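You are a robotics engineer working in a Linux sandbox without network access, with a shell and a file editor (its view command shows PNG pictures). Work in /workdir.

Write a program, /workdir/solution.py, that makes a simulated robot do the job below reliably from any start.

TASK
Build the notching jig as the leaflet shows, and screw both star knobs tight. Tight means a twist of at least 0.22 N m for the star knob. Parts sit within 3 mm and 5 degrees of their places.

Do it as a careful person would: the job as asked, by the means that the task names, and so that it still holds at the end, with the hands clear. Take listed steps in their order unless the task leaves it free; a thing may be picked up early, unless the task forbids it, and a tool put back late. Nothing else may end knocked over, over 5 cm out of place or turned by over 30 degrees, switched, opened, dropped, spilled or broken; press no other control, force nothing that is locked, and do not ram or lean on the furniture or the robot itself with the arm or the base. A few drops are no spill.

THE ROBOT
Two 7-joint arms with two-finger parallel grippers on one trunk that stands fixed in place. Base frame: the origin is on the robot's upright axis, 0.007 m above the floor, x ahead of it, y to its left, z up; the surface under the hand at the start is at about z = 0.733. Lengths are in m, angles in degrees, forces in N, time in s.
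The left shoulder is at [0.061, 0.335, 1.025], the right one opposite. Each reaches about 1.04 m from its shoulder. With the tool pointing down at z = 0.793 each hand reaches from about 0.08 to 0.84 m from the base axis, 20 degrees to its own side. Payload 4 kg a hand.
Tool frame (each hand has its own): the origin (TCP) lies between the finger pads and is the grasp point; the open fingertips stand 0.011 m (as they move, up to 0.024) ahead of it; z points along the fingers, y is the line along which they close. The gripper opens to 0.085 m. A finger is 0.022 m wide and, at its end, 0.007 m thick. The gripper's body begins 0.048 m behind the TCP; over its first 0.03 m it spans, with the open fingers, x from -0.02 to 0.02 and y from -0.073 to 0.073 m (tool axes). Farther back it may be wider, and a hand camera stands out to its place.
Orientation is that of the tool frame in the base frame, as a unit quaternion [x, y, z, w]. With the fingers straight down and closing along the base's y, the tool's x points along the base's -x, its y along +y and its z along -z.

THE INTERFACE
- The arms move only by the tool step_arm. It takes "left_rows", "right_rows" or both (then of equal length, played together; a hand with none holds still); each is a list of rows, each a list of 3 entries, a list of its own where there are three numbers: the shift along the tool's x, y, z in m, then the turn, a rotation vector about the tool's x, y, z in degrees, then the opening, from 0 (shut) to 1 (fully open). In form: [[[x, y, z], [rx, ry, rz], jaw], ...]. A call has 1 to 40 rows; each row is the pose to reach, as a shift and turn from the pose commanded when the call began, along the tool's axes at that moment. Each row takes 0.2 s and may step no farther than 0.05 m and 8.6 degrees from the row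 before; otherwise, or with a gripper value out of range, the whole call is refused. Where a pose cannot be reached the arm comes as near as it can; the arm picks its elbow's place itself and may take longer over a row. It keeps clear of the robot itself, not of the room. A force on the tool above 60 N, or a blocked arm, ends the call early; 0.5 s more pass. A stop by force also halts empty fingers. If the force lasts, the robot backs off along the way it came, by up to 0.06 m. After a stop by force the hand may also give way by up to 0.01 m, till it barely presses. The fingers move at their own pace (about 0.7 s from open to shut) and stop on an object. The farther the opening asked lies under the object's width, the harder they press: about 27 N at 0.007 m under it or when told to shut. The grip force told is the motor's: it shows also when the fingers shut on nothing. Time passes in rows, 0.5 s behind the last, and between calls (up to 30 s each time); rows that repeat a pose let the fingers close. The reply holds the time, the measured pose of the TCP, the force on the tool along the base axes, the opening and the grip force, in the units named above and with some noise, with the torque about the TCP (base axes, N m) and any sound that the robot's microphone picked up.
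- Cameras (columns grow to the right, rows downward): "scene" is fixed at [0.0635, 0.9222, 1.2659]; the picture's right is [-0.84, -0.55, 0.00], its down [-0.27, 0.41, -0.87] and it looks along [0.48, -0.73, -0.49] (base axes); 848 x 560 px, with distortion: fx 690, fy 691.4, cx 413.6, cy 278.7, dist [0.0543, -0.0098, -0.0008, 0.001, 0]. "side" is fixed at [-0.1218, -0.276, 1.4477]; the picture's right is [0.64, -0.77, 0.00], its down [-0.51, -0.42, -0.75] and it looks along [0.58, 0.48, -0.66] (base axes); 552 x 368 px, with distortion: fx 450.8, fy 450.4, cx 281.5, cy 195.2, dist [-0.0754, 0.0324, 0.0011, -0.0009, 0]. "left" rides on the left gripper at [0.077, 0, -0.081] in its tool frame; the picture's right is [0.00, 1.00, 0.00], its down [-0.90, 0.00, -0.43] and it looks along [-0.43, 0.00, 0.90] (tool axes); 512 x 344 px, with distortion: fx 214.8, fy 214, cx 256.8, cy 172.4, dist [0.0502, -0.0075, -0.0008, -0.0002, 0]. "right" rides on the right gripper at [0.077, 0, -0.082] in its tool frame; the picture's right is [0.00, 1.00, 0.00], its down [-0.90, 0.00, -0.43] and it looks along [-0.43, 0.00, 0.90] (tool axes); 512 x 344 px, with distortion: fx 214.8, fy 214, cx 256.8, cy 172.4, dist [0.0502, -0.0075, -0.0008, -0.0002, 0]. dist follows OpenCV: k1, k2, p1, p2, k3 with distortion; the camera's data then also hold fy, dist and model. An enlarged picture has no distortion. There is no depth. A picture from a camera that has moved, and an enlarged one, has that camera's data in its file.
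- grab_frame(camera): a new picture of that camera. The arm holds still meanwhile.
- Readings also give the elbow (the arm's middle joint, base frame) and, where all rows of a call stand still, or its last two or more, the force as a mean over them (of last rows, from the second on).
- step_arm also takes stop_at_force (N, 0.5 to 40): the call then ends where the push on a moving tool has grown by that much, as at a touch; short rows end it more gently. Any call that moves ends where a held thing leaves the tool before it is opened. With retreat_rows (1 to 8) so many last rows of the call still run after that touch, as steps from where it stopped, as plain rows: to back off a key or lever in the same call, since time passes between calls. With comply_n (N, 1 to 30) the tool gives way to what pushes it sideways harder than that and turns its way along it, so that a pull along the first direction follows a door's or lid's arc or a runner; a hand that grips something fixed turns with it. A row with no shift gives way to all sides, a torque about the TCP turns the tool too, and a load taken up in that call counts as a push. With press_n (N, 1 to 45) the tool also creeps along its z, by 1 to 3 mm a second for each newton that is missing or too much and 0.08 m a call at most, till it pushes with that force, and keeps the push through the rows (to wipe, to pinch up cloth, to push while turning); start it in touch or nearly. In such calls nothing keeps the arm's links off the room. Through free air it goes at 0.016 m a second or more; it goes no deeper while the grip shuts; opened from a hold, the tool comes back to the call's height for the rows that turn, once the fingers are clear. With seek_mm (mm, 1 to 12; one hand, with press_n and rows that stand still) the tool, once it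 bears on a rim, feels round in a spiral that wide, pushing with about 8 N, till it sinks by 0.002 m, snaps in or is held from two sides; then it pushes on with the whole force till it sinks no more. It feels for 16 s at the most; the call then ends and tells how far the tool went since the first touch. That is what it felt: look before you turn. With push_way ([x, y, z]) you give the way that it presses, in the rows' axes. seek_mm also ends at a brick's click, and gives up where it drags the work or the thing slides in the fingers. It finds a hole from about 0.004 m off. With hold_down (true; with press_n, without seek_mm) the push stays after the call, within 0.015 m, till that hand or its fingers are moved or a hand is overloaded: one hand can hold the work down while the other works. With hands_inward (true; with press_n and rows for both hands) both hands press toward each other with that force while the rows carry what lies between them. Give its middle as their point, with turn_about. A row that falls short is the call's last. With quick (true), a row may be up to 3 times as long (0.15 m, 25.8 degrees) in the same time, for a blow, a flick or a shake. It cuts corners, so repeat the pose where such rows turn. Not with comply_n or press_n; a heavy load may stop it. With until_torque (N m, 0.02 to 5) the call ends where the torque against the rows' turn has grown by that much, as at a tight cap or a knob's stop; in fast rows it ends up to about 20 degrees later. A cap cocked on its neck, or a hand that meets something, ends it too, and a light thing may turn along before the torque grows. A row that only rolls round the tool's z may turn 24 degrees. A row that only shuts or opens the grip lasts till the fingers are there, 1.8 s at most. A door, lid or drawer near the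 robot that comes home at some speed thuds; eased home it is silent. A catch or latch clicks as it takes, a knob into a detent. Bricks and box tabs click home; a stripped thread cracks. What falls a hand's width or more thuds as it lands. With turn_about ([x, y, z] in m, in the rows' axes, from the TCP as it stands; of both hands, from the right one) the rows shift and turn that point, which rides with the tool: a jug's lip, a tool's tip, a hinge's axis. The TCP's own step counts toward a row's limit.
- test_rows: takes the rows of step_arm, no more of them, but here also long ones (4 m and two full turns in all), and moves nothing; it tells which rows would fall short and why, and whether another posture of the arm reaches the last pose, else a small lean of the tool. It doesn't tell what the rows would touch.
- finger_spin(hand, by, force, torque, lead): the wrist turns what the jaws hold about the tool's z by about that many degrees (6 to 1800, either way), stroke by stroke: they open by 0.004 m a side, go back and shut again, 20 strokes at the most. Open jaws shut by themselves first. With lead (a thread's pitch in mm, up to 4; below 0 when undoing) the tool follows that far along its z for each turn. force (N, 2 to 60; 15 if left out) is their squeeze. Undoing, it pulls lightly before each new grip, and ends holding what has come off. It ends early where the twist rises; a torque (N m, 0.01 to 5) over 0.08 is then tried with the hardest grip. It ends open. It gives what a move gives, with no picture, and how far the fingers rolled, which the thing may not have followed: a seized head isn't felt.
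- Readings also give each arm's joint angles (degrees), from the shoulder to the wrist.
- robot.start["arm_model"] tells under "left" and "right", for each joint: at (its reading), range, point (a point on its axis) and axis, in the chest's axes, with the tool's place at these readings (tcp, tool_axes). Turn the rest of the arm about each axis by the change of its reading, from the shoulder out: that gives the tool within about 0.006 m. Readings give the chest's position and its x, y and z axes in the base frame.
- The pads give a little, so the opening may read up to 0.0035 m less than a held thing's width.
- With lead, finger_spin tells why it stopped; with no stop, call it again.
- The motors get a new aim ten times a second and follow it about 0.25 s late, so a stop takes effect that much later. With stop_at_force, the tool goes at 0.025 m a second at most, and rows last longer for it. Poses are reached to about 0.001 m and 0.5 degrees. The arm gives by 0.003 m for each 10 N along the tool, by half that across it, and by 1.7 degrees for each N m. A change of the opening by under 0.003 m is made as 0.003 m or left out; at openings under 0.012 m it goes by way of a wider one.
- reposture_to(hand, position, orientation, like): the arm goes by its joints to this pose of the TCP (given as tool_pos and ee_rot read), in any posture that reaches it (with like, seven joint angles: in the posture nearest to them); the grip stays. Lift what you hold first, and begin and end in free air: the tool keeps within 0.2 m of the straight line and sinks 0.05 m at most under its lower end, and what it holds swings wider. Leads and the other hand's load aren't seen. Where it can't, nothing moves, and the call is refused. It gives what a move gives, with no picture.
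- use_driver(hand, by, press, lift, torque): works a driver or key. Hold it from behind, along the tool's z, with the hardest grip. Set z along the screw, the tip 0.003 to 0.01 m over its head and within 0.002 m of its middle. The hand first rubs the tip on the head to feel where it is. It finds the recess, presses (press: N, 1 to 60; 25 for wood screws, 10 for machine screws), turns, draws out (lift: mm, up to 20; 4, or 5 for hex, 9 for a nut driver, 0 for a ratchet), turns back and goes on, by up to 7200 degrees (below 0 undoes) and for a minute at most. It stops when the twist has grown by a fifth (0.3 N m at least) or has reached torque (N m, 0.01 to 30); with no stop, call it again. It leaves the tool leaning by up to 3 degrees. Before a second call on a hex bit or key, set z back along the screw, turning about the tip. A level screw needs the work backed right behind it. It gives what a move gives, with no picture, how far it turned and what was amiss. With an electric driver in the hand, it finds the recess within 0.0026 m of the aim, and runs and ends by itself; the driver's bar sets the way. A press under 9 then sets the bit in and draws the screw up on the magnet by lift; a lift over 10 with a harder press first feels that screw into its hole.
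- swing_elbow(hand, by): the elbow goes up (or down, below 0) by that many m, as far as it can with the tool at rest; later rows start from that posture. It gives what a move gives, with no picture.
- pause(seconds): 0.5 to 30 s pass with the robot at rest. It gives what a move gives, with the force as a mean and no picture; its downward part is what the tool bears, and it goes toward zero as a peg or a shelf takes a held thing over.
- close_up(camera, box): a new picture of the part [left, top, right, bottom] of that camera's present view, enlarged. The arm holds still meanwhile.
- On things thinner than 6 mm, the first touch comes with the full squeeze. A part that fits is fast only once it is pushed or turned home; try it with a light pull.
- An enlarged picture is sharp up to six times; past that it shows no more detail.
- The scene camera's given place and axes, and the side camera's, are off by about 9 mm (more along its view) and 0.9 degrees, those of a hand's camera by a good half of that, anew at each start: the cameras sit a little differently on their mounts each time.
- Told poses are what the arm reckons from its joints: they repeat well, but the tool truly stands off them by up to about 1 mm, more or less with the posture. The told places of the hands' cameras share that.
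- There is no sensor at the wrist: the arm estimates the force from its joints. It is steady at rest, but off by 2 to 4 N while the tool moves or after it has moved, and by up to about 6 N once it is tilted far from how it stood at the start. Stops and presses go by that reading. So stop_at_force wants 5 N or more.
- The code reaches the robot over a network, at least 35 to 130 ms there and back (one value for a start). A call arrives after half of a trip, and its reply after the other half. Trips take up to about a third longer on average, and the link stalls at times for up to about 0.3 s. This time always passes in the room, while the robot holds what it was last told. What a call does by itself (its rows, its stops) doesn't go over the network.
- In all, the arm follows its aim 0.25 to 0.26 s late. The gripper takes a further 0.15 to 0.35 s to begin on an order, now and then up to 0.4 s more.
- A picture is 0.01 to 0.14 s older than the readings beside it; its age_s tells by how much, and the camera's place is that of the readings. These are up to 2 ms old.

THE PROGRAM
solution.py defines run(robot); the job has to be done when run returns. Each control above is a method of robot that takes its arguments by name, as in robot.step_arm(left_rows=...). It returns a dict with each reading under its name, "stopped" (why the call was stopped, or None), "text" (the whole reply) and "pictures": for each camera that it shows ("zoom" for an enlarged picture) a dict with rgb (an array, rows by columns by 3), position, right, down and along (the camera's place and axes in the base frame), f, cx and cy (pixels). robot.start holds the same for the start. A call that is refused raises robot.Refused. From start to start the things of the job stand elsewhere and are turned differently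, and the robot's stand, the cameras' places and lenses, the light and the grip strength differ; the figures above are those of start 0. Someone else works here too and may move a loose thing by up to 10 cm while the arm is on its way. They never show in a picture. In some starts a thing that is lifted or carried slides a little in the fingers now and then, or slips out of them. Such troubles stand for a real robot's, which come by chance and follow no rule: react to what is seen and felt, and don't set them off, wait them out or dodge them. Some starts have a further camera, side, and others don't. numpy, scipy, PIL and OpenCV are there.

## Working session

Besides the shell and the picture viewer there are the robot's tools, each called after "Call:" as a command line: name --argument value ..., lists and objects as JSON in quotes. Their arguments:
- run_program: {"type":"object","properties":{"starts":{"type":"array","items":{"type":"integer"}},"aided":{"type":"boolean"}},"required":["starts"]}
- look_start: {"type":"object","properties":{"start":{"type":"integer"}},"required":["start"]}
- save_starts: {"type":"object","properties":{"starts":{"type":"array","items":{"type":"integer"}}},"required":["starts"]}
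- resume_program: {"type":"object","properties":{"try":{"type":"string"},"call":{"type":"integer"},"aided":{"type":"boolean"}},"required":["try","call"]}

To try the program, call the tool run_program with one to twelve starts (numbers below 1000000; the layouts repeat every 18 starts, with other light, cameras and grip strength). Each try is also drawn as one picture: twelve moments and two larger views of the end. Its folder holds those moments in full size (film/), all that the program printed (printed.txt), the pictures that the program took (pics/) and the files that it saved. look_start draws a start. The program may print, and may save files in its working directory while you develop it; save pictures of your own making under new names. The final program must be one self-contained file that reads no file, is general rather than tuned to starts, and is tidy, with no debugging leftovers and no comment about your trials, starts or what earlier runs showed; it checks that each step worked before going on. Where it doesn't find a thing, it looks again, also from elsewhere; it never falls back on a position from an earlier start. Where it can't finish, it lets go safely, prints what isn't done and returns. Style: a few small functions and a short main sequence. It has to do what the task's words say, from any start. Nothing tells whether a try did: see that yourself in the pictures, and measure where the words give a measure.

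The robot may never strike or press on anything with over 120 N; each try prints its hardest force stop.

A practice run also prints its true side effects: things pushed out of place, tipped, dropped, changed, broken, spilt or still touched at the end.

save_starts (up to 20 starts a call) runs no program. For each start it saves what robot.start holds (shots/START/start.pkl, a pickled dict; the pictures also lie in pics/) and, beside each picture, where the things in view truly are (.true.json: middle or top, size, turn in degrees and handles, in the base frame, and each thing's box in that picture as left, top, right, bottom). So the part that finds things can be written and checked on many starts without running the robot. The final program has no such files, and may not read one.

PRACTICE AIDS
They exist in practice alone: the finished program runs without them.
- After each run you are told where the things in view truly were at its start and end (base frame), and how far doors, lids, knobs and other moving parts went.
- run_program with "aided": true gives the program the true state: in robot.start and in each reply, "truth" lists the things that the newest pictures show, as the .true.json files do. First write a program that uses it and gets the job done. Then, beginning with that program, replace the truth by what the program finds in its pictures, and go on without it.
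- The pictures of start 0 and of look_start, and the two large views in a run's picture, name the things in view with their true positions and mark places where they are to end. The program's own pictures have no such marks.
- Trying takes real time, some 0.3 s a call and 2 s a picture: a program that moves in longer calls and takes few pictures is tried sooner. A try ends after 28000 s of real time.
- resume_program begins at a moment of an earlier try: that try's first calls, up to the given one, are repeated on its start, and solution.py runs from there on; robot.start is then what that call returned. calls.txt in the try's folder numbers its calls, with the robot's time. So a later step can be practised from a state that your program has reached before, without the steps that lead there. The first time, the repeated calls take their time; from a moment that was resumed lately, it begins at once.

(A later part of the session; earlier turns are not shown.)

```bash
cd /workdir && cat dev/src/e_find.py dev/src/g_main.py dev/tail_*.py
```

```text
# ---------------------------------------------------------------- finding by colour

def top_view(views, tone, height):
    """Two maps of the table at this height: how much each cell has the tone, and whether any
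    view sees the table through it."""
    points = np.dstack([GRID, np.full(GRID.shape[:2], height)])
    toned, weights, empty = 0, 1e-3, 0
    for view in views:
        red, green, blue = view.rgb[..., 0], view.rgb[..., 1], blueness(view.rgb)
        table = blue >= min(0.125, blue.max())
        looks = np.dstack([blue, (red - green) / (red + green + 6), red / (np.median(green[table]) + 1)])
        clear = np.ones(red.shape)
        for corners in view.stance.shape.corners:
            cv2.fillConvexPoly(clear, cv2.convexHull(view.project(apply(view.stance.T, corners)).astype(np.int32)), 0)
        px = view.project(points)
        weight = sample(cv2.erode(clear, np.ones((13, 13)), borderValue=0), px) * unit(view.camera[:3, 3] - points)[..., 2] ** 4
        toned, weights = toned + weight * sample(cv2.inRange(looks, *tone) / 255, px), weights + weight
        empty = np.maximum(empty, sample(1.0 * table, px) * (weight > 0.1))
    return toned / weights, empty


def likely_places(filled, empty, corners):
    """The places, best first, where the corners' outline is filled and its margin is empty."""
    radius = norm(corners[:, :2], axis=1).max()
    half = int(radius / CELL) + 6
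    yaws, scores = np.arange(0, 180, 3 if radius > 100 else 10), []
    for yaw in yaws:
        inside = np.zeros((2 * half + 1,) * 2)
        outline = apply(at(yaw=yaw), corners)[:, 1::-1] / CELL + half
        cv2.fillConvexPoly(inside, cv2.convexHull((16 * outline).astype(np.int32)), 1, shift=4)
        margin = cv2.dilate(inside, cv2.getStructuringElement(cv2.MORPH_ELLIPSE, (11, 11))) - inside
        scores.append(cv2.filter2D(filled, -1, inside / inside.sum()) ** 2 * cv2.filter2D(empty, -1, margin / margin.sum()))
    best, turned = np.max(scores, axis=0), yaws[np.argmax(scores, axis=0)]
    peaks = (best >= cv2.dilate(best, np.ones((9, 9)))) & (best > 0.05)
    found = sorted(zip(best[peaks], GRID[peaks], turned[peaks]), key=FIRST, reverse=True)
    return [at(x, y, yaw=yaw) for _, (x, y), yaw in found[:100]]


def run(robot):
    job = Job(robot)
    job.recover()
    for done, part in enumerate(job.steps):
        try:
            if part is job.knobs[0]:
                job.persist(job.draw_near, job.deck)
            job.persist(job.mount, part)
            if part in job.knobs:
                job.persist(job.tighten, part)
        except Trouble as trouble:
            print(f"Stopped at the {part.name}: {trouble}. Not done:", ", ".join(rest.name for rest in job.steps[done:]))
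            return
    job.recover()
    print("The jig is built and both star knobs are tight.")

def from_truth(job, things):
    fix = {'dark index block': at(yaw=90), 'star knob': at(-1.5), 'leaflet': at(0, -96.5)}
    slots = {'jig deck': [job.deck], 'low bridge': [job.bridge], 'dark index block': [job.index], 'notched fence': [job.fence], 'stop block': [job.stop],
             'washer': job.washers, 'star knob': job.knobs, 'washer holder': [job.holder], 'leaflet': [job.leaflet]}
    for name, parts in slots.items():
        seen = {tuple(t['centre']): t for t in things if t['name'] == name}.values()
        Ts = [at(t['centre'][0] * 1000, t['centre'][1] * 1000, t['foot_top_z'][0] * 1000, t['yaw']) @ fix.get(name, np.eye(4)) for t in seen]
        if any(t['tilt'] > 20 for t in seen) and name != 'leaflet': raise SystemError(f'{name} tipped')
        Ts = [T for T in Ts if not any(p.mounted and norm((p.T - T)[:3, 3]) < 15 for p in parts)]
        for p, T in zip([p for p in parts if not p.mounted], Ts):
            p.T = T
def run(robot):
    robot = Spy(robot); job = Job(robot); things = list(robot.start['truth'])
    _look = Hand.look
    def look(self, *r):
        v = _look(self, *r); things.extend(robot.last['truth']); return v
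    Hand.look = look
    def persist(step, part):
        for k in range(4):
            try: return step(part)
            except Trouble as e:
                for hand in job.hands:
                    if hand.load and hand.gripping:
                        job.rise_clear(hand); job.set_down(hand, job.deck.T @ at(-50, -15, 20) if part in job.washers else part.source)
                    else: job.let_go(hand); job.rise_clear(hand)
                things.clear(); job.survey(); from_truth(job, things)
        raise SystemError('gave up')
    try:
        for hand in job.hands: job.park(hand)
        job.survey(); from_truth(job, things)
        for hand in job.hands[::-1]: job.calibrate(hand)
        for part in job.steps:
            if part is job.knobs[0]: persist(job.draw_near, job.deck)
            persist(job.mount, part)
            if part in job.knobs: persist(job.tighten, part)
        for hand in job.hands: job.park(hand)
    except (Trouble, SystemError) as e:
        print('END', e, robot.n)

# ======== development tail: practise recovery by opening the jaws on the way (run aided: truth is only logged)
def _truth(robot, name):
    for t in robot.grab_frame(camera='scene').get('truth', []):
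        if name.split()[0] in t['name'] and 'holder' not in t['name']: log('  TRUTH', t['name'], t['centre'], 'yaw', t['yaw'], 'tilt', t['tilt'], t['foot_top_z'])
def run(robot):
    robot = Spy(robot); job = Job(robot); job.recover()
    rng = np.random.default_rng(int(robot.start['pictures']['left']['rgb'].sum()))
    present = Job.present; todo = dict(DROPS)
    def dropping(self, hand, part):
        if todo.get(part.name):
            todo[part.name] -= 1
            route = hand.route(self.lifted(part.base.T @ at(y=-0.7 * part.seat[1, 3] * part.long) @ part.seat) @ inv(part.local))
            hand.follow(route[:1 + int(rng.uniform(*SPAN) * len(route))])
            if TILT: hand.move(hand.T @ pose(turn=(TILT * rng.choice([-1, 1]), 0, 0)))
            hand.load = None; part.carrier = part.local = None; hand.jaws(min(hand.width + 12, 85)); _truth(robot, part.name)
            raise Trouble('DROP ' + part.name)
        present(self, hand, part)
    Job.present = dropping
    for part in job.steps:
        if part.name in SKIP or part in (job.washers[1], job.knobs[1]): continue
        try: job.persist(job.mount, part); print('OK', part.name)
        except Trouble as e: print('FAILED', part.name)
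ATTEMPTS = 4

# ======== development tail: logging
import time as _time, pickle as _pickle
np.set_printoptions(precision=2, suppress=True, linewidth=200)
_LOG = open('log.txt', 'w')
def log(*a): print(*a, file=_LOG, flush=True)
class Spy:
    def __init__(s, robot):
        s._r = robot; s.start = robot.start; s.Refused = robot.Refused; s.n = 0; s.truth = {}; s.last = robot.start
        s.rec = open('rec.pkl', 'wb'); _pickle.dump(('start', {}, robot.start), s.rec)
    def __getattr__(s, name):
        def call(**kw):
            r = getattr(s._r, name)(**kw); s.n += 1; s.last = r
            _pickle.dump((name, kw, r), s.rec); s.rec.flush()
            for k in r:
                if 'sound' in k or 'heard' in k or 'microph' in k: log('  SOUND', k, r[k]); print('SOUND', r[k], s.n)
            side = kw.get('hand') or ('left' if 'left_rows' in kw else 'right' if 'right_rows' in kw else None)
            if side and 'time' in r:
                rows = kw.get(side + '_rows')
                extra = {k: v for k, v in kw.items() if not k.endswith('rows') and k not in ('hand', 'position', 'orientation', 'like', 'push_way')}
                other = {k: v for k, v in r.items() if not k.startswith(('left', 'right', 'chest', 'stopped')) and k not in ('text', 'time', 'truth', 'pictures', 'stopped')}
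                log(f"   #{s.n} t={r['time']} {name[:4]} {side[0]}", (f"{len(rows)}r {np.array(rows[-1][0]) * 1000} {np.round(rows[-1][1], 1)}" if rows else ''), extra or '',
                    '->', np.array(r[side + '_tool_pos']) * 1000, 'F', r[side + '_force'], 'Tz', r[side + '_torque'][2], 'w', round(r[side + '_gripper_width'] * 1000, 1), r[side + '_grip_force'],
                    'q', np.round(r[side + '_joint angles']).astype(int).tolist(), (r['stopped'] or '')[:90], other or '')
            return r
        return call
_fit = fit
def fit(views, parts, free, reach, scene=()):
    b = {k: k.T for k in free}; t = _time.time()
    q = _fit(views, parts, free, reach, scene)
    import sys
    if sys._getframe(1).f_code.co_name == 'follow_slide' or (sys._getframe(1).f_code.co_name == 'tried' and reach > 2): return q
    log('  fit', [p.name for p in parts], len(views), f'r{reach} q={q:.2f} {_time.time() - t:.1f}s', *[offset(b[k], k.T) for k in list(free)[:2]], '@', parts[0].T[:3, 3], round(bearing(parts[0].T[:, 0]), 2))
    return q
def _traced(name):
    f = getattr(Job, name)
    def g(self, *a, **k):
        if name != 'plan': log(name.upper(), [getattr(x, 'name', None) or x.side for x in a if isinstance(x, (Body, Hand))], 'call', getattr(self.robot, 'n', ''))
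        try: r = f(self, *a, **k)
        except Trouble as e:
            if not hasattr(e, 'told'): e.told = 1; log('TROUBLE', e, self.robot.n); print('@', self.robot.n, end=' ')
            raise
        if name == 'plan' and r[0] < 100 and len(a) < 3: log('  plan', round(r[0], 2), r[1].side, offset(DOWN, r[2]), offset(r[2], r[3])[3].round())
        if name == 'plan_tightening': log('  plan', round(r[0], 2), r[1].side, r[6] is not None and (apply(inv(self.deck.T), r[6][:3, 3]), yaw_and_lean(r[6])))
        return r
    setattr(Job, name, g)
for _n in ('plan', 'pick', 'present', 'insert', 'check_seat', 'calibrate', 'screw', 'survey', 'relay', 'recover', 'mount', 'tighten', 'plan_tightening', 'start_thread', 'set_down', 'draw_near'):
    if hasattr(Job, _n): _traced(_n)
_mh = Job.measure_load
def _measure_load(self, hand):
    part = hand.load; g = part.local; q = _mh(self, hand); log('  held', part.name, round(q, 2)); d = offset(g, part.local)
    if abs(d).max() > 1e-3: log('  SLID', part.name, d)
    if abs(d).max() > 2: print('SLID', part.name, round(abs(d).max()), end='; ')
    return q
Job.measure_load = _measure_load
_mt = Hand.mean_twist
def _mean_twist(self, about, step):
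    v = _mt(self, about, step)
    if step > 0: self.felt = v
    else: log('  TWIST', round(self.felt - v, 2)); print('TW', round(self.felt - v, 2), end='; ')
    return v
Hand.mean_twist = _mean_twist
for _n in ('inspect', 'take_stock', 'pass_over', 'search'): _traced(_n)
_tr = Job.tried
def _tried(self, part, views, guesses, reach=None):
    o = _tr(self, part, views, guesses, reach)
    if o and not reach and (len(o) > 4 or best_of(o)[0] < SURE or len(views) < 4):
        log('  tried', part.name, len(o), *[f'{q:.2f}{T[:3, 3].round()}{T[2, :3]}' for q, T in sorted(o, key=FIRST, reverse=True)[:2]])
    return o
Job.tried = _tried
_run = run
def run(robot):
    _run(Spy(robot))

from numpy import array
STATE={'table': 733.054414283332, 'hands': [{'mount': [[0.0001378, -0.9026173, -0.4304439, 79.0289365], [0.9999671, -0.0033645, 0.0073753, -2.6899452], [-0.0081053, -0.4304308, 0.9025872, -85.4413509], [0.0, 0.0, 0.0, 1.0]], 'told': [[-0.0006662, -0.9034381, -0.4287181, 77.3], [0.9999997, -0.0007091, -5.97e-05, -0.8], [-0.0002501, -0.4287181, 0.9034383, -80.8], [0.0, 0.0, 0.0, 1.0]], 'opening': 0.0, 'load': 13, 'lens': {'position': array([0.49, 0.5 , 1.08]), 'right': array([0., 1., 0.]), 'down': array([ 0.9 , -0.  ,  0.43]), 'along': array([ 0.43, -0.  , -0.9 ]), 'f': 214.8, 'cx': 256.8, 'cy': 172.4, 'fy': 214.0, 'dist': array([ 0.05, -0.01, -0.  , -0.  ,  0.  ]), 'model': 'radial', 'age_s': 0.055}}, {'mount': [[-0.0014038, -0.9030948, -0.429439, 75.2876094], [0.9999934, -0.0027071, 0.0024239, 2.1026553], [-0.0033516, -0.4294327, 0.9030926, -78.1419764], [0.0, 0.0, 0.0, 1.0]], 'told': [[-0.0004759, -0.9037255, -0.4281121, 75.9], [0.9999999, -0.0005187, -1.67e-05, -0.1], [-0.000207, -0.4281121, 0.9037256, -82.7], [0.0, 0.0, 0.0, 1.0]], 'opening': 0.0, 'load': 13, 'lens':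 {'position': array([ 0.3 , -0.03,  1.15]), 'right': array([0., 1., 0.]), 'down': array([ 0.9 , -0.  ,  0.43]), 'along': array([ 0.43, -0.  , -0.9 ]), 'f': 214.8, 'cx': 256.8, 'cy': 172.4, 'fy': 214.0, 'dist': array([ 0.05, -0.01, -0.  , -0.  ,  0.  ]), 'model': 'radial', 'age_s': 0.031}}], 'model': {'left': {'at': [7.06, 39.61, 51.24, 70.05, -30.05, 83.54, -139.51], 'range': [[-175.0, 175.0], [-126.0, 126.0], [-175.0, 175.0], [2.0, 145.0], [-175.0, 175.0], [-117.0, 117.0], [-175.0, 175.0]], 'point': [[0.06, 0.33, -0.1284], [0.0607, 0.3353, 0.0], [0.1946, 0.3252, 0.1621], [0.331, 0.3043, 0.321], [0.4919, 0.4343, 0.2944], [0.572, 0.5025, 0.2825], [0.5722, 0.5023, 0.115]], 'axis': [[0.0, 0.0, -1.0], [0.1229, 0.9924, 0.0], [0.6328, -0.0784, 0.7704], [-0.5192, 0.6951, 0.4972], [0.7559, 0.645, -0.1124], [-0.6492, 0.7606, -0.0005], [0.0004, -0.0003, -1.0]], 'slides': [False, False, False, False, False, False, False], 'tcp': [0.5723, 0.5022, -0.027], 'tool_axes': [[-1.0, 0.0002, -0.0004], [0.0002, 1.0, -0.0003], [0.0004, -0.0003, -1.0]]}, 'right': {'at': [39.29, 16.98, -5.18, 82.16, 1.55, 80.96, 135.51], 'range': [[-175.0, 175.0], [-126.0, 126.0], [-175.0, 175.0], [2.0, 145.0], [-175.0, 175.0], [-117.0, 117.0], [-175.0, 175.0]], 'point': [[0.06, -0.33, -0.1284], [0.0634, -0.3342, 0.0], [0.115, -0.3002, 0.2012], [0.1581, -0.2567, 0.4026], [0.3005, -0.1079, 0.3699], [0.375, -0.0345, 0.3532], [0.3748, -0.0344, 0.1858]], 'axis': [[0.0, 0.0, 1.0], [-0.6333, 0.7739, 0.0], [-0.226, -0.1849, -0.9564], [-0.6976, 0.716, 0.0264], [-0.7044, -0.6921, 0.1576], [-0.7009, 0.7133, -0.0003], [0.0001, 0.0005, 1.0]], 'slides': [False, False, False, False, False, False, False], 'tcp': [0.3748, -0.0345, 0.0437], 'tool_axes': [[-1.0, -0.0001, 0.0001], [-0.0001, 1.0, -0.0005], [-0.0001, -0.0005, -1.0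]]}}, 'parts': [([[0.2640221, -0.9645135, 0.0024455, 353.1797749], [0.9645165, 0.2640223, -0.0002561, 212.6949028], [-0.0003986, 0.0024264, 0.999997, 732.805015], [0.0, 0.0, 0.0, 1.0]], 13, None, None), ([[-0.3255682, 0.9455186, 0.0, 536.0], [-0.9455186, -0.3255682, 0.0, -94.0], [0.0, 0.0, 1.0, 733.0], [0.0, 0.0, 0.0, 1.0]], 13, None, None), ([[-0.0348995, 0.9993908, 0.0, 681.5587852], [-0.9993908, -0.0348995, 0.0, 226.3678014], [0.0, 0.0, 1.0, 733.0], [0.0, 0.0, 0.0, 1.0]], 13, None, None), ([[0.001978, -0.999998, -0.0001233, 52.1760196], [0.999998, 0.001978, -0.0001707, 48.4833382], [0.000171, -0.000123, 1.0, 14.065808], [0.0, 0.0, 0.0, 1.0]], 0, [[0.0, -1.0, 0.0, 52.0], [1.0, 0.0, 0.0, 48.0], [0.0, 0.0, 1.0, 14.0], [0.0, 0.0, 0.0, 1.0]], [[0.1340791, 0.9909706, 0.0001122, 507.979522], [-0.9909706, 0.1340791, 0.0002996, 151.0268771], [0.0002818, -0.0001514, 0.9999999, 733.128964], [0.0, 0.0, 0.0, 1.0]]), ([[0.9999992, 0.0012521, -0.0002602, -0.2294206], [-0.0012521, 0.9999992, -1.2e-06, 58.1082175], [0.0002602, 1.6e-06, 1.0, 19.95182], [0.0, 0.0, 0.0, 1.0]], 0, [[1.0, 0.0, 0.0, 0.0], [0.0, 1.0, 0.0, 58.0], [0.0, 0.0, 1.0, 20.0], [0.0, 0.0, 0.0, 1.0]], [[0.9938726, -0.1105318, 9.49e-05, 496.0423066], [0.1105318, 0.9938726, -1.61e-05, 425.9796601], [-9.25e-05, 2.65e-05, 1.0, 733.0036321], [0.0, 0.0, 0.0, 1.0]]), ([[-0.9966817, 0.0813968, 0.0002362, -124.5935814], [-0.0813968, -0.9966818, -6.6e-06, 58.169979], [0.0002349, -2.58e-05, 1.0, 62.0711568], [0.0, 0.0, 0.0, 1.0]], 0, [[-1.0, -0.0, 0.0, -125.0], [0.0, -1.0, 0.0, 58.0], [0.0, 0.0, 1.0, 62.0], [0.0, 0.0, 0.0, 1.0]], [[-0.8769833, 0.4805205, 0.0006315, 552.5841197], [-0.4805204, -0.8769835, 0.0003219, -45.1831838], [0.0007085, -2.12e-05, 0.9999997, 757.1899531], [0.0, 0.0, 0.0, 1.0]]), ([[-0.9990675, 0.0431748, 0.0002857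, 124.6823183], [-0.0431748, -0.9990675, 3.05e-05, 58.5485632], [0.0002868, 1.81e-05, 1.0, 62.097345], [0.0, 0.0, 0.0, 1.0]], 0, [[-1.0, -0.0, 0.0, 125.0], [0.0, -1.0, 0.0, 58.0], [0.0, 0.0, 1.0, 62.0], [0.0, 0.0, 0.0, 1.0]], [[0.3066353, -0.9518271, 0.0001683, 534.2135868], [0.9518271, 0.3066352, -0.0003466, -96.1300954], [0.0002783, 0.0002665, 0.9999999, 757.0877088], [0.0, 0.0, 0.0, 1.0]]), ([[-0.8878675, -0.4600992, -4.93e-05, -124.5671297], [0.4600992, -0.8878674, -0.0003971, 57.0303233], [0.0001389, -0.0003753, 0.9999999, 64.2029405], [0.0, 0.0, 0.0, 1.0]], 0, [[-0.809017, 0.5877853, 0.0, -125.0], [-0.5877853, -0.809017, 0.0, 58.0], [0.0, 0.0, 1.0, 65.0], [0.0, 0.0, 0.0, 1.0]], [[-0.4425401, 0.8967487, -0.0002308, 371.9307614], [-0.8967487, -0.4425401, 4.2e-05, -165.049462], [-6.44e-05, 0.0002255, 1.0, 732.8839889], [0.0, 0.0, 0.0, 1.0]]), ([[0.8290376, 0.5591929, 0.0, 553.7564436], [-0.5591929, 0.8290376, 0.0, 103.8387894], [0.0, 0.0, 1.0, 733.0], [0.0, 0.0, 0.0, 1.0]], 13, [[1.0, 0.0, 0.0, 125.0], [0.0, 1.0, 0.0, 58.0], [0.0, 0.0, 1.0, 65.0], [0.0, 0.0, 0.0, 1.0]], None), ([[-0.7660444, 0.6427876, 0.0, 562.0], [-0.6427876, -0.7660444, 0.0, 303.0], [0.0, 0.0, 1.0, 733.0], [0.0, 0.0, 0.0, 1.0]], 13, [[0.0, -1.0, 0.0, -68.0], [1.0, 0.0, 0.0, 0.0], [0.0, 0.0, 1.0, 4.0], [0.0, 0.0, 0.0, 1.0]], None), ([[-1.0, 0.0, 0.0, 515.0], [-0.0, -1.0, 0.0, 539.0], [0.0, 0.0, 1.0, 733.0], [0.0, 0.0, 0.0, 1.0]], 13, [[1.0, 0.0, 0.0, 0.0], [0.0, 1.0, 0.0, -70.0], [0.0, 0.0, 1.0, 20.0], [0.0, 0.0, 0.0, 1.0]], None)]}
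def restore(robot):
    robot.start.setdefault('arm_model', STATE['model'])
    robot.start['pictures'] = {s: dict(h['lens'], rgb=np.zeros((344, 512, 3), np.uint8)) for s, h in zip(('left', 'right'), STATE['hands'])}
    job = Job(Spy(robot)); job.table = STATE['table']; A = lambda T: None if T is None else np.array(T)
    every = [job.deck, job.holder, job.leaflet, *job.steps, *job.hands, None]
    for h, s in zip(job.hands, STATE['hands']): h.mount.T, h.told_mount, h.opening, h.load = A(s['mount']), A(s['told']), s['opening'], every[s['load']]
    for b, s in zip(every, STATE['parts']): b.local, b.carrier, b.seat, b.source = A(s[0]), every[s[1]], A(s[2]), A(s[3])
    return job
DROPS={'fence':1,'bridge':2,'index block':2,'stop block':2,'washer':2,'star knob':2}; SPAN=(0.2,1); TILT=0; SKIP=()
```

```bash
cd /workdir && head -c 29000 dev/src/f_job.py
```

```text
# ---------------------------------------------------------------- the job

Plan = namedtuple("Plan", "cost hand tool tipped width here there")


class Part(Body):
    """A part of the kit. It is widest at the height `waist`, looks the same after a turn by
    `period`, and comes to lie by one of the turns in `falls` if it tips over."""

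    def __init__(self, name, shape, tone, waist, period=360, falls=()):
        super().__init__(None, shape, name)
        self.tone, self.waist, self.period, self.falls = tone, waist, period, falls
        self.outline = np.vstack(shape.corners)
        self.long = bool(np.ptp(self.outline[:, 0]) > 100)
        self.base = self.seat = self.entry = self.grips = self.source = None

    def goes(self, base, seat, entry, *grips):
        """It belongs at `seat` on its base, and first meets that base `entry` higher up. A grip is
        the jaws' yaw, the width there, the height of the contact and the fingertips' reach past it."""
        self.base, self.seat, self.entry, self.grips = base, seat, entry, grips
        return self

    @property
    def mounted(self):
        return self.base is not None and self.carrier is self.base

    @property
    def corners(self):
        return apply(self.T, self.outline)

    @property
    def home(self):
        return self.base.T @ self.seat

    @property
    def fallen(self):
        return self.T[2, 2] < 0.7

    @property
    def leeway(self):
        """Lying level, it may shift and turn on its ground; leaning, it may move in all ways."""
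        up = self.T[2, :3] ** 2
        return np.r_[10.1 - 10 * up, 0.05 + 10 * up] if up.max() > 0.999 else np.full(6, 5.0)

    def engaged(self, height):
        """Whether it is in line with its seat, and less than this height above it."""
        miss = offset(self.home, self.T)
        return norm(miss[:2]) + self.long * abs(wrap(miss[5], self.period)) < 2 and miss[2] < height

    def turns(self):
        return [at(yaw=yaw) for yaw in range(0, 360, self.period)]

    def rests(self):
        """Its poses on a level top, each centred over the origin."""
        for turn in ((0, 0, 0), *self.falls):
            corners = apply(pose(turn=turn), self.outline)
            yield pose(-corners.min(axis=0) - np.ptp(corners, axis=0) * (0.5, 0.5, 0), turn)

    def leanings(self, T):
        """Poses like this one, but propped up at an end or at a side."""
        middle, along = apply(T, (0, 0, self.waist)), unit(T[:3, 0] * (1, 1, 0))
        pitches, rolls = ((-14, -5, 5, 14), (-25, 25)) if self.long else ((-40, -20, 20, 40), (-35, 35))
        for turn in (*np.outer(pitches, np.cross(UP, along)), *np.outer(rolls, along)):
            leant = pose(middle, turn) @ at(*-middle) @ T
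            yield at(z=apply(T, self.outline)[:, 2].min() - apply(leant, self.outline)[:, 2].min()) @ leant

    def holds(self, leans, grips=None, frame=at()):
        """The ways to hold it: the tool's pose on the part, the width between the jaws, a cost."""
        for (rank, (yaw, width, height, depth)), flip, lean in itertools.product(enumerate(grips or self.grips), (0, 180), leans):
            aside = np.clip(-lean / 4, -5, 5) if depth < 5 else 0
            depth -= (11 - abs(aside)) * abs(np.sin(np.radians(lean))) * (depth > 5)
            tool = frame @ at(0, 0, height, yaw + flip) @ DOWN @ pose(turn=(0, lean, 0)) @ at(-aside, 0, depth - fingertips(width))
            if self.shape.distance(apply(tool, hand_points(width + 12))).min() > 2:
                yield tool, width, rank + abs(lean) / 15 + 3 * (abs(lean) > 30)

    def side_holds(self):
        """Holds for a long part that lies on its side, which leave its middle free."""
        width, roll = self.shape.corners[0][:, 2].max(), -90 * np.sign(self.T[2, 1])
        for x in (-100, 100):
            yield from self.holds(LEANS[1:-1], [(0, width, 0, 7)], pose((x, 0, width / 2), (roll, 0, 0)))

    def slanted_holds(self, goal):
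        """Holds that are clear of the ground both as the part lies and as it will lie at the goal."""
        ups = goal[2, :3], self.T[2, :3]
        for axis, lean in itertools.product(np.r_[np.eye(3), -np.eye(3)], (-24, -8, 0, 8, 24)):
            if abs(ups @ axis).max() > 0.4 or np.dot(*ups) < -0.3:
                continue
            spread, back = self.outline @ axis, unit(sum(ups) * (1 - abs(axis)))
            width = round(np.ptp(spread))
            tool = pose(UP * self.waist * (1 - abs(axis)) + axis * (spread.min() + width / 2))
            tool[:3, :3] = np.c_[np.cross(back, axis), axis, -back]
            tool = tool @ pose(turn=(0, lean, 0)) @ at(z=8 - fingertips(width))
            for up in ups:
                tool = at(*up * max((self.outline @ up).min() + 0.7 - (apply(tool, hand_points(width)) @ up).min(), 0)) @ tool
            if max(tool[:3, 2] @ up for up in ups) < -0.58:
                yield tool, width, abs(lean) / 15


class Job:
    def __init__(self, robot):
        self.robot = robot
        self.hands = [Hand(robot, "left"), Hand(robot, "right")]
        self.table, self.calibrated, self.surveys = 740.0, False, 0
        deck = self.deck = Part("deck", deck_shape(), PALE, 14)
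        self.holder = Part("washer holder", holder_shape(), YELLOW, 7)
        self.leaflet = Part("leaflet", leaflet_shape(), ANY, 3)
        self.index = Part("index block", index_shape(), DARK, 9, 180, [(90, 0, 0)])
        self.index.goes(deck, at(52, 48, 14, 90), 6, (0, 6, 14, 6))
        self.fence = Part("fence", fence_shape(), YELLOW, 23, 360, [(90, 0, 0), (-90, 0, 0)])
        self.fence.goes(deck, at(0, 58, 20), 53.2, (0, 20, 36, 17))
        self.washers = [Part("washer", washer_shape(), GREY, 2, 20)
                        .goes(deck, at(x, 58, 62), 11.2, (0, 24, 1.5, 4), (0, 24, 1.5, 0.6)) for x in (-125, 125)]
        self.knobs = [Part("star knob", knob_shape(), DARK, 19, 72, [(0, -58, 0), (0, -90, 0), (0, 180, 0)])
                      .goes(deck, at(x, 58, 65), 8.2, (90, 37, 19, 13)) for x in (-125, 125)]
        self.stop = Part("stop block", stop_shape(), RED, 39, 180, [(90, 0, 0), (0, 90, 0), (180, 0, 0)])
        self.stop.goes(self.fence, at(-68, 0, 4, 90), 38, (90, 41, 38, 14), (0, 30, 46, 6))
        self.bridge = Part("bridge", bridge_shape(), YELLOW, 12, 180, [(90, 0, 0)])
        self.bridge.goes(deck, at(0, -70, 20), 14, (0, 18, 23, 16))
        self.steps = [self.index, self.fence, *self.washers, *self.knobs, self.stop, self.bridge]

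    @property
    def scene(self):
        return [body for body in (self.deck, self.holder, self.leaflet, *self.steps) if body.local is not None]

    # ---- moving about

    def crowding(self, points, *ignored):
        """A cost for how near these points come to the table and the things on it."""
        gaps = [body.gap(points) for body in self.scene if body not in ignored]
        return sum(max(10 - gap, 0) ** 2 / 20 + 100 * (gap < 0) for gap in gaps) + 100 * (points[:, 2].min() < self.table)

    def take_turn(self, hand):
        """The other hand makes room for this one."""
        for other in self.hands:
            if other is not hand and norm(offset(other.T, other.rest)[:3]) > 20:
                self.park(other)

    def park(self, hand):
        if hand.T[2, 3] < self.table + 280:
            self.fly(hand, hand.rest)
        hand.straighten()

    def lifted(self, T):
        """This pose of a part, raised to the height at which things are carried."""
        return at(z=max(self.table + CARRY_HEIGHT + 25 * (1 - T[2, 2]) - T[2, 3], 20)) @ T

    def fly(self, hand, goal):
        """Through the air to the goal, by the route with the most room."""
        points = hand_points(hand.opening)[::3]
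        if hand.load:
            points = np.r_[points, apply(hand.load.local, hand.load.shape.edges[::10, :3])]
        routes = [hand.route(goal, detour) for detour in (0, 1, 100, 200)]
        costs = [k / 10 + max(self.crowding(apply(T, points), hand.load) + 50 * np.isinf(hand.strain(T)) for T in route[::2])
                 for k, route in enumerate(routes)]
        hand.follow(routes[np.argmin(costs)])

    def best_turn(self, hand, part, place, tool, width, arriving=False):
        """Of the part's like turns at this place, the one that suits the hand best, and its cost.
        Arriving, the fingertips go no lower than the seat."""
        best, points = (np.inf, None), apply(tool, hand_points(width + 12))
        points[:, 2] += max(1 - points[:, 2].min(), 0) * arriving
        for turn in part.turns():
            cost = max(hand.strain(T @ turn @ tool) for T in (place, self.lifted(place)))
            if cost < best[0]:
                best = min(best, (cost + self.crowding(apply(place @ turn, points), part), turn), key=FIRST)
        return best

    def plan(self, part, goal, holds=None):
        """The best way to take the part to the goal. A far part may be tipped a little by the grip."""
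        plans = []
        holds = holds or part.holds([0] if part in self.knobs else LEANS)
        for hand, (tool, width, cost) in itertools.product(self.hands, holds):
            arrival, there = self.best_turn(hand, part, goal, tool, width, arriving=True)
            for tip in (0, -7, 7, -14, 14) if part.period > 90 and not part.fallen else (0,):
                tipped = tool @ at(z=15) @ pose(turn=(tip, 0, 0)) @ at(z=-15)
                departure, here = self.best_turn(hand, part, part.T, tipped, width)
                plans.append(Plan(cost + departure + arrival + abs(tip) / 2, hand, tool, tipped, width, here, there))
        return min(plans, key=FIRST, default=Plan(np.inf, *[None] * 6))

    # ---- measuring

    def measure(self, views, part, reach, leeway=None):
        before = part.T
        if fit(views, [part], {part: leeway or part.leeway}, reach, self.scene) < 0.4:
            part.T = before
            raise Trouble(f"the {part.name} is not where it was expected")

    def measure_base(self, hand, part, reach):
        views = hand.look(None, apply(part.home, circle(0, 0, 0, 45, 8)))
        for base in dict.fromkeys((self.deck, part.base)):
            self.measure(views, base, reach)

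    def measure_load(self, hand):
        """Measures the held part anew if it has slid in the fingers."""
        part = hand.load
        near = part.shape.edges[:, :3][abs(apply(part.local, part.shape.edges[:, :3])[:, 0] - 60) < (45 if part.long else 99)]
        views = hand.look(part.corners, apply(part.T, near)) if part.long else hand.look(part.corners)
        return follow_slide(views, part, abs(part.local[1, :3]), self.scene)

    # ---- handling

    def hover(self, hand, part, tool, width):
        self.take_turn(hand)
        hand.opening = max(width + 12, 24)
        self.fly(hand, self.lifted(part.T) @ tool)

    def straddle(self, hand, part, tool, leeway=None):
        """From above the part: measures it and lowers the open fingers round it."""
        self.measure(hand.look(part.corners), part, 4, leeway)
        above = at(z=part.corners[:, 2].max() + 36 - (part.T @ tool)[2, 3])
        hand.move(above @ part.T @ tool)
        self.measure(hand.look(part.corners), part, 2, leeway)
        hand.settle(above @ part.T @ tool, 0.4)
        if hand.lower(hand.T[2, 3] - (part.T @ tool)[2, 3], 3) > 3:
            raise Trouble(f"the fingers met something over the {part.name}")

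    def grasp(self, part, plan):
        if plan.cost > 100:
            raise Trouble(f"there is no way to handle the {part.name}")
        hand, part.T = plan.hand, part.T @ plan.here
        self.hover(hand, part, plan.tipped, plan.width)
        self.straddle(hand, part, plan.tipped)
        hand.jaws(0)
        if abs(hand.width - plan.width + 1) > 3.5:
            raise Trouble(f"the fingers missed the {part.name}")
        return hand

    def pick(self, part, plan):
        hand = self.grasp(part, plan)
        views = hand.look(part.corners)
        part.source, part.T = part.T, part.T @ plan.tipped @ inv(plan.tool)
        part.T = part.T @ at(yaw=offset(part.T, hand.T @ inv(plan.tool))[5])
        across = abs(plan.tool[:3, 1])
        leeway = np.r_[0.01 + 2 * across, 5.05 - 5 * across] if part.long else (2, 2, 2, 5, 5, 0.01 if part is self.index else 5)
        fit(views, [part], {part: np.minimum(part.leeway, leeway)}, 2, self.scene)
        hand.load = part
        part.attach(hand)
        hand.rise((self.lifted(part.T) - part.T)[2, 3])
        return hand

    def present(self, hand, part):
        """Brings the held part just over the place where it enters its seat."""
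        aside = at(y=-0.7 * part.seat[1, 3] * part.long)
        self.fly(hand, self.lifted(part.base.T @ aside @ part.seat) @ inv(part.local))
        self.measure_load(hand)
        self.measure_base(hand, part, 6)
        hand.move(part.home @ at(z=part.entry + 5) @ inv(part.local))
        if self.measure_load(hand) < 0.45:
            raise Trouble(f"the {part.name} has shifted in the fingers")
        if not part.long:
            self.measure_base(hand, part, 2)
        hand.settle(part.home @ at(z=part.entry + 5) @ inv(part.local))

    def insert(self, hand, part):
        """Lowers the part into its seat, feeling for the way if it lands on a rim."""
        tips = apply(inv(part.local), hand_points(hand.width))[:, 2].min()
        floor = part.home[2, 3] + max(1.7 - tips, 0)
        hand.lower(part.T[2, 3] - floor + 0.7)
        for seek in (2, 2, 4):
            if part.T[2, 3] > floor + 1.5:
                hand.press(press_n=7, seek_mm=seek)
        if part.T[2, 3] <= floor + 1.5:
            return True
        hand.rise(part.home[2, 3] + part.entry + 15 - part.T[2, 3])
        return False

    def start_thread(self, hand, knob):
        """Sets the knob on its stud and gives it a first turn."""
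        hand.lower(9)
        hand.twist(knob.T, STROKE, press_n=5)
        self.measure_load(hand)
        self.measure_base(hand, knob, 3)
        if knob.engaged(knob.entry):
            return True
        hand.twist(knob.T, -STROKE - 20)
        hand.rise(15)
        return False

    def let_go(self, hand):
        if hand.load:
            hand.load.attach(None)
        hand.load = None
        hand.jaws(min(max(hand.width + 10, 16), 85))
        hand.rise(40)

    def set_down(self, hand, place):
        part = hand.load
        self.fly(hand, self.lifted(place) @ inv(part.local))
        self.measure_load(hand)
        hand.move(at(z=30) @ place @ inv(part.local))
        hand.lower(part.T[2, 3] - place[2, 3] + 0.5, 3)
        self.let_go(hand)
        part.T = place
        self.rise_clear(hand)

    def rise_clear(self, hand):
        hand.rise(max(self.table + CARRY_HEIGHT + 24 - hand.T[2, 3], 1))

    def check_seat(self, hand, part):
        """Looks whether the part that was let go sits where it belongs."""
        rise = offset(part.home, part.T)[2] if part in self.knobs else 0
        turn = offset(part.home, part.T)[5] if part in self.knobs else 0
        views = hand.look(None, part.corners)
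        self.measure(views, self.deck, 4)
        guesses = [part.home @ at(z=rise, yaw=turn)] + [part.T] * part.long
        share, part.T = best_of(self.tried(part, views, guesses, 2))
        if share < 0.55 or not part.engaged(rise + 2):
            raise Trouble(f"the {part.name} does not sit in its place")

    def relay(self, part):
        """Puts a small part on the deck, where both hands get at it; upright, if that can be done."""
        options = []
        for rest in part.rests():
            places = [self.deck.T @ at(x, -15, 20, yaw) @ rest for x in (-50, 15) for yaw in range(0, 360, 60)]
            options += [(self.plan(part, place, part.slanted_holds(place)), place) for place in places]
            plan, place = min(options, key=lambda option: option[0].cost)
            if plan.cost < 100:
                break
        self.set_down(self.pick(part, plan), place @ plan.there)

    def plan_passing(self, part, giver, taker):
        """Its cost, the giver's plan, where the hands meet, the taker's hold and where it puts the part."""
        side = np.sign(part.T[2, 1])
        meeting = at(500, 0, self.table + 180, 180 * (side != giver.sign)) @ pose(turn=(45 * side, 0, 0))
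        lift = min((Plan(cost + giver.strain(part.T @ tool) + giver.strain(self.lifted(part.T) @ tool) + giver.strain(meeting @ tool)
                         + self.crowding(apply(part.T @ tool, hand_points(width + 12)), part), giver, tool, tool, width, at(), at())
                    for tool, width, cost in part.side_holds()), key=FIRST)
        tool, width, _ = min(part.holds([0]), key=lambda hold: taker.strain(meeting @ hold[0]))
        places = [at(x, y, self.table, yaw) for x in (350, 420, 490) for y in range(-150, 250, 50) for yaw in range(0, 360, 30)]
        cost, place = min(((self.crowding(apply(T @ at(z=11), part.shape.edges[::10, :3]), part) + taker.strain(T @ tool)
                            + self.best_turn(giver, part, T, tool, width)[0], T)
                           for T in [*places, self.deck.T @ at(0, -15, 20), self.deck.T @ at(0, -15, 20, 180)]), key=FIRST)
        return lift.cost + cost, lift, meeting, taker, tool, place

    def pass_over(self, part):
        """Stands up a long part that lies on its side, by passing it from one hand to the other."""
        _, lift, meeting, taker, tool, place = min((self.plan_passing(part, *hands) for hands in (self.hands, self.hands[::-1])), key=FIRST)
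        giver = self.pick(part, lift)
        giver.rise(70)
        self.fly(giver, meeting @ lift.tool)
        self.measure_load(giver)
        taker.opening = 50
        self.fly(taker, part.T @ tool @ at(z=-90))
        self.measure(taker.look(None), part, 6, (5, 5, 5, 1, 3, 3))
        taker.move(part.T @ tool, 10)
        taker.jaws(0)
        giver.load, taker.load, part.source = None, part, place
        part.attach(taker)
        part.local = inv(tool)
        giver.jaws(lift.width + 25)
        giver.move(giver.T @ at(z=-80), 10)
        self.park(giver)
        self.set_down(taker, place)

    def make_ready(self, part):
        """Stands the part up or moves it, till one hand can take it home. Returns the plan for that."""
        if part.T is None:
            raise Trouble(f"the {part.name} was not found")
        if part.long and part.fallen:
            self.pass_over(part)
        for _ in range(4):
            plan = self.plan(part, part.home)
            if part.long or plan.cost < 100 and not part.fallen:
                return plan
            self.relay(part)
        raise Trouble(f"the {part.name} cannot be brought to its place")

    def mount(self, part):
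        if part.mounted:
            return
        plan, join = self.make_ready(part), self.start_thread if part in self.knobs else self.insert
        hand = self.pick(part, plan)
        part.seat = part.seat @ plan.there @ at(yaw=STROKE / 2 * (part in self.knobs))
        for _ in range(2):
            self.present(hand, part)
            if join(hand, part):
                break
        else:
            raise Trouble(f"the {part.name} does not go home")
        self.let_go(hand)
        self.check_seat(hand, part)
        part.attach(part.base)
        self.rise_clear(hand)

    # ---- tightening

    def prop(self, helper, arm):
        """The best pose for pressing the deck down, clear of these points of the other arm."""
        options, points = [], hand_points(0)[::5]
        spots = apply(self.deck.T, [(x, y, 20) for x in (-132, -60, 0, 60, 132) for y in (-45, -10)])
        leans = [np.zeros(3), *circle(0, 0, 0, 15, 8), *circle(0, 0, 0, 30, 8), *circle(0, 0, 0, 42, 12)]
        for spot, lean, yaw in itertools.product(spots, leans, range(0, 360, 60)):
            T = upright(spot, yaw, lean) @ at(z=-fingertips(0))
            if helper.strain(T) < np.inf:
                links = helper.links(T)
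                gap = min(cdist(apply(T, points), arm).min(), cdist(links, arm).min() - 50, cdist(links[:, :2], arm[:, :2]).min())
                cost = max(helper.strain(T), helper.strain(at(z=100) @ T)) + norm(lean) / 30
                options.append((cost + max(220 - gap, 0) ** 2 / 1000 + 100 * (gap < 120), T))
        options = sorted(options, key=FIRST)[:40]
        return min(((cost + self.crowding(apply(T, points), self.deck), T) for cost, T in options), key=FIRST, default=(np.inf, None))

    def plan_tightening(self, knob, place):
        """Its cost, the hand that turns the knob with its hold, and the helping hand with its pose."""
        plans, (tool, width, _) = [], next(knob.holds([0]))
        for hand, helper in (self.hands, self.hands[::-1]):
            cost, turn = self.best_turn(hand, knob, place, tool, width)
            extra, prop = self.prop(helper, hand.links(place @ tool)) if cost < 100 else (0, None)
            plans.append((cost + extra, hand, at(1.3) @ tool, width, turn, helper, prop))
        return min(plans, key=FIRST)

    def draw_near(self, deck):
        """Slides the deck a little, by its fence, if a stud is out of easy reach."""
        start, options = deck.T, []
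        for shift in (np.zeros(3), *circle(0, 0, 0, 42, 12)):
            deck.T = at(*shift) @ start
            cost = max(self.plan_tightening(knob, knob.home)[0] for knob in self.knobs)
            if cost < 6 and not options:
                return
            points = apply(deck.T, deck.shape.edges[::10, :3])
            options.append((cost + self.crowding(points, deck, *[part for part in self.steps if part.mounted]), shift))
        deck.T, shift = start, at(*min(options, key=FIRST)[1])
        hand = self.grasp(self.fence, self.plan(self.fence, shift @ self.fence.T))
        hand.move(shift @ hand.T, 3)
        deck.T = shift @ start
        self.let_go(hand)
        self.rise_clear(hand)
        self.measure(hand.look(None), deck, 6)

    def tighten(self, knob):
        """One hand presses the deck down while the other screws the knob home."""
        cost, hand, tool, width, turn, helper, prop = self.plan_tightening(knob, knob.T)
        if cost > 100:
            raise Trouble("the deck cannot be held for tightening")
        knob.T = knob.T @ turn @ at(yaw=STROKE / 2)
        self.hover(hand, knob, tool, width)
        helper.opening = 0
        self.fly(helper, at(z=100) @ prop)
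        helper.move(at(z=15) @ prop)
        helper.lower(20)
        helper.press(press_n=14, hold_down=True)
        self.straddle(hand, knob, tool, (3, 3, 3, 0.05, 0.05, 10))
        self.screw(hand, knob, tool)
        self.let_go(hand)
        helper.play([at(z=20) @ helper.T] * 2)
        self.rise_clear(helper)
        self.rise_clear(hand)

    def screw(self, hand, knob, tool):
        """Stroke by stroke, till the knob is down on its washer and has taken the twist."""
        wound = 0
        for stroke in range(30):
            hand.jaws(0)
            start = hand.T
            stopped = hand.twist(knob.T, STROKE, until_torque=TIGHT + 0.16)
            seated = stopped and offset(knob.home, knob.T)[2] < 2.5
            twist = hand.mean_twist(knob.T, 4) if seated else 0
            hand.jaws(hand.width + 10)
            if seated and twist - hand.mean_twist(knob.T, -4) > TIGHT:
                return
            turned = wrap(offset(start, hand.T)[5] - 90) + 90
            back = knob.period * round((wound + turned) / knob.period)
            wound += turned - back
            knob.T = knob.T @ at(z=-turned * LEAD / 360, yaw=back - turned)
            hand.move(knob.T @ tool)
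            if stroke % 2 or stopped:
                self.measure_knob(hand, knob)
                hand.move(knob.T @ tool)
        raise Trouble("a star knob does not get tight")

    def measure_knob(self, hand, knob):
        """Finds the knob between the open fingers, however far it has followed them."""
        views, guess, options = hand.look(knob.corners), knob.T, []
        for yaw in (0, 24, -24):
            knob.T = guess @ at(yaw=yaw)
            options.append((fit(views, [knob], {knob: (3, 3, 1, 0.05, 0.05, 15)}, 3, self.scene) - abs(yaw) / 500, knob.T))
        knob.T = best_of(options)[1]

    # ---- finding things

    def look_down(self, hand, x, y, *regions):
        """Takes the camera over this spot, or as near as the arm reaches, and looks."""
        self.take_turn(hand)
        out = np.array([x, y + 70 * hand.sign]) - hand.shoulder[:2]
        place = hand.shoulder[:2] + unit(out) * np.clip(norm(out), 300, 640)
        hand.opening = 85
        hand.move(upright((*place, 1040), 180 + 70 * hand.sign, (0, -8, 0)), 45)
        return hand.look(*regions)

    def survey(self):
        """Views of the whole table along a zigzag, which runs the other way each time."""
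        self.surveys += 1
        return [view for hand, ys in zip(self.hands, ((520, 400, 280, 160), (-260, -150, -40, 70)))
                for k, y in enumerate(ys) for view in self.look_down(hand, (660, 380)[(k + self.surveys) % 2], y, None)]

    def calibrate(self, hand):
        """Finds how the camera sits on the hand, from views of the deck from several sides."""
        self.take_turn(hand)
        deck, views, options = self.deck, [], []
        guess, out = deck.T, (deck.T[:3, 3] - hand.shoulder) * (1, 1, 0)
        outward = np.cross(unit(out), UP) * max(norm(out) - 540, 0) / 7.5
        for tip, roll in ((-24, -70), (-24, 70), (24, 70), (24, -70)):
            self.fly(hand, upright(guess[:3, 3], bearing(out) + 180 + roll, outward + tip * unit(out)) @ at(-15, 0, -195))
            views += hand.look(deck.corners)
        free = {deck: (10, 10, 10, 0.15, 0.15, 5), hand.mount: (5, 5, 5, 0.6, 0.6, 0.6)}
        stances = {view.stance: (0.3, 0.3, 0.3, 0.05, 0.05, 0.05) for view in views}
        for yaw in (0, 180):
            deck.T, hand.mount.T = guess @ at(yaw=yaw), hand.told_mount
            fit(views, [deck], free, 12)
            options.append((fit(views, [deck], free, 3), deck.T, hand.mount.T))
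        _, deck.T, hand.mount.T = max(options, key=FIRST)
        if fit(views, [deck], {**free, **stances}, 2) < 0.5:
            hand.mount.T = hand.told_mount
            raise Trouble("the deck cannot be made out")
        self.table = deck.T[2, 3]

    def guesses(self, part, views, ground=None):
        """Poses that suit the part's colour and outline, on the table or on top of another thing."""
        level = self.table + (ground.shape.corners[0][:, 2].max() if ground else 0)
        for rest in part.rests():
            waist = apply(at(z=level) @ rest, [(0, 0, part.waist)])
            toned, empty = top_view(views, part.tone, waist[0, 2])
            maps = (toned, 1 - toned) if ground else ((1 - empty + toned * (1 - empty / 2)) / 2, empty)
            places = [place for place in likely_places(*maps, apply(rest, part.outline))
                      if not any(body.gap(apply(place, waist)) < 0 for body in self.scene if body is not part)
                      and (not ground or ground.gap(apply(place, [(0, 0, level)])) < 1 + 150 * part.long)]
            for place, yaw in itertools.product(places[:4 if part.base else 1], (0, part.period / 2 if rest[2, 2] > 0.9 else 180)):
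                yield place @ at(z=level, yaw=yaw) @ rest

    def tried(self, part, views, guesses, reach=None):
        """The guesses fitted to the views nearest to them, each with its agreement."""
        options, twins = [], [body for body in self.scene if body.name == part.name and body is not part]
        for part.T in guesses:
            near = sorted(views, key=lambda view: norm(view.camera[:3, 3] - part.T[:3, 3]))[:4]
            share = fit(near, [part], {part: part.leeway}, reach or (12 if part.long else 5), self.scene)
            if all(norm((twin.T - part.T)[:3, 3]) > 20 for twin in twins):
                options.append((share, part.T))
        return options

    def find(self, part, views):
        """Finds the part where it was last seen, or else wherever it is now."""
        part.attach(None)
        known = [] if part.T is None else [part.T]
        if part in self.washers and self.holder.T is not None:
            known += [self.holder.T @ at(x, 0, 24) for x in (-52, -2, 2, 52)]
        share, T = best_of(self.tried(part, views, known))
        if share < SURE:
            share, T = self.search(part, views, known)
        part.T = T if share > (0.55 if part.base else 0.25) else None
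        if part.source is not None and share > SURE and part.engaged(1.5 + part.entry * (part in self.knobs)):
            part.attach(part.base)

    def search(self, part, views, known):
        """Searches the table; if that leaves a doubt, also the tops of things, and looks closely."""
        options = self.tried(part, views, [*known, *self.guesses(part, views)])
        share, part.T = best_of(options)
        plain = share > SURE and part.source is None and not part.fallen and part not in (self.fence, *self.washers)
        if plain or not part.base:
            return s
```

```bash
cd /workdir && tail -c +29001 dev/src/f_job.py
```

```text
hare, part.T
        tops = [T for ground in (self.deck, self.holder) if ground in self.scene for T in self.guesses(part, views, ground)]
        if part.source is not None:
            tops.append(part.home @ at(z=part.entry * (part in self.knobs)))
        return self.inspect(part, options + self.tried(part, views, tops))

    def inspect(self, part, options):
        """Looks closely at the most likely places, from two sides, and picks the pose that fits best."""
        best = (0, None)
        for _ in range(3):
            if not options or best[0] > SURE:
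                break
            part.T = best_of(options)[1]
            x, y, _ = place = part.T[:3, 3]
            hand = min(self.hands, key=lambda hand: norm(hand.shoulder - place))
            views = [self.look_down(hand, x + shift, y + shift, part.corners)[0] for shift in (-60, 60)]
            near = [T for _, T in options if norm(T[:3, 3] - place) < 60]
            found = self.tried(part, views, near)
            if best_of(found)[0] < 0.85:
                found += [(share - 0.05, T) for level in near for share, T in self.tried(part, views, part.leanings(level))]
            best = best_of([best, *found])
            options = [option for option in options if norm(option[1][:3, 3] - place) >= 60]
        return best

    def take_stock(self):
        """Looks over the table and finds everything that is not built in yet."""
        views, deck = self.survey(), self.deck.T
        if self.calibrated:
            self.find(self.deck, views)
        else:
            self.deck.T = next(self.guesses(self.deck, views), None)
        if self.deck.T is None:
            self.deck.T = deck
            raise Trouble("the deck was not found")
        if not self.calibrated:
            for hand in self.hands[::-1]:
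                self.calibrate(hand)
            self.calibrated = True
        for part in (self.leaflet, self.holder, *self.steps[::-1]):
            if not part.mounted:
                self.find(part, views)

    # ---- coping with trouble

    def put_back(self, hand):
        if hand.load and not hand.load.engaged(hand.load.entry):
            self.rise_clear(hand)
            self.set_down(hand, hand.load.source)

    def recover(self):
        """Lets go of everything safely and takes both hands out of the way."""
        low = [hand for hand in self.hands if hand.load or hand.T[2, 3] < self.table + 230]
        for action, hands in ((self.put_back, low), (self.let_go, low), (self.rise_clear, low),
                              (self.park, self.hands), (Hand.straighten, self.hands)):
            for hand in hands:
                with suppress(Trouble, self.robot.Refused):
                    action(hand)

    def persist(self, step, *arguments):
        """Does the step. After a mishap it lets go, looks the table over again and starts anew."""
        for attempt in range(ATTEMPTS):
            try:
                if attempt or not self.calibrated:
                    self.take_stock()
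                return step(*arguments)
            except (Trouble, self.robot.Refused) as trouble:
                print(f"Trouble: {trouble}")
                self.recover()
        raise Trouble(f"it did not work in {ATTEMPTS} attempts")
```

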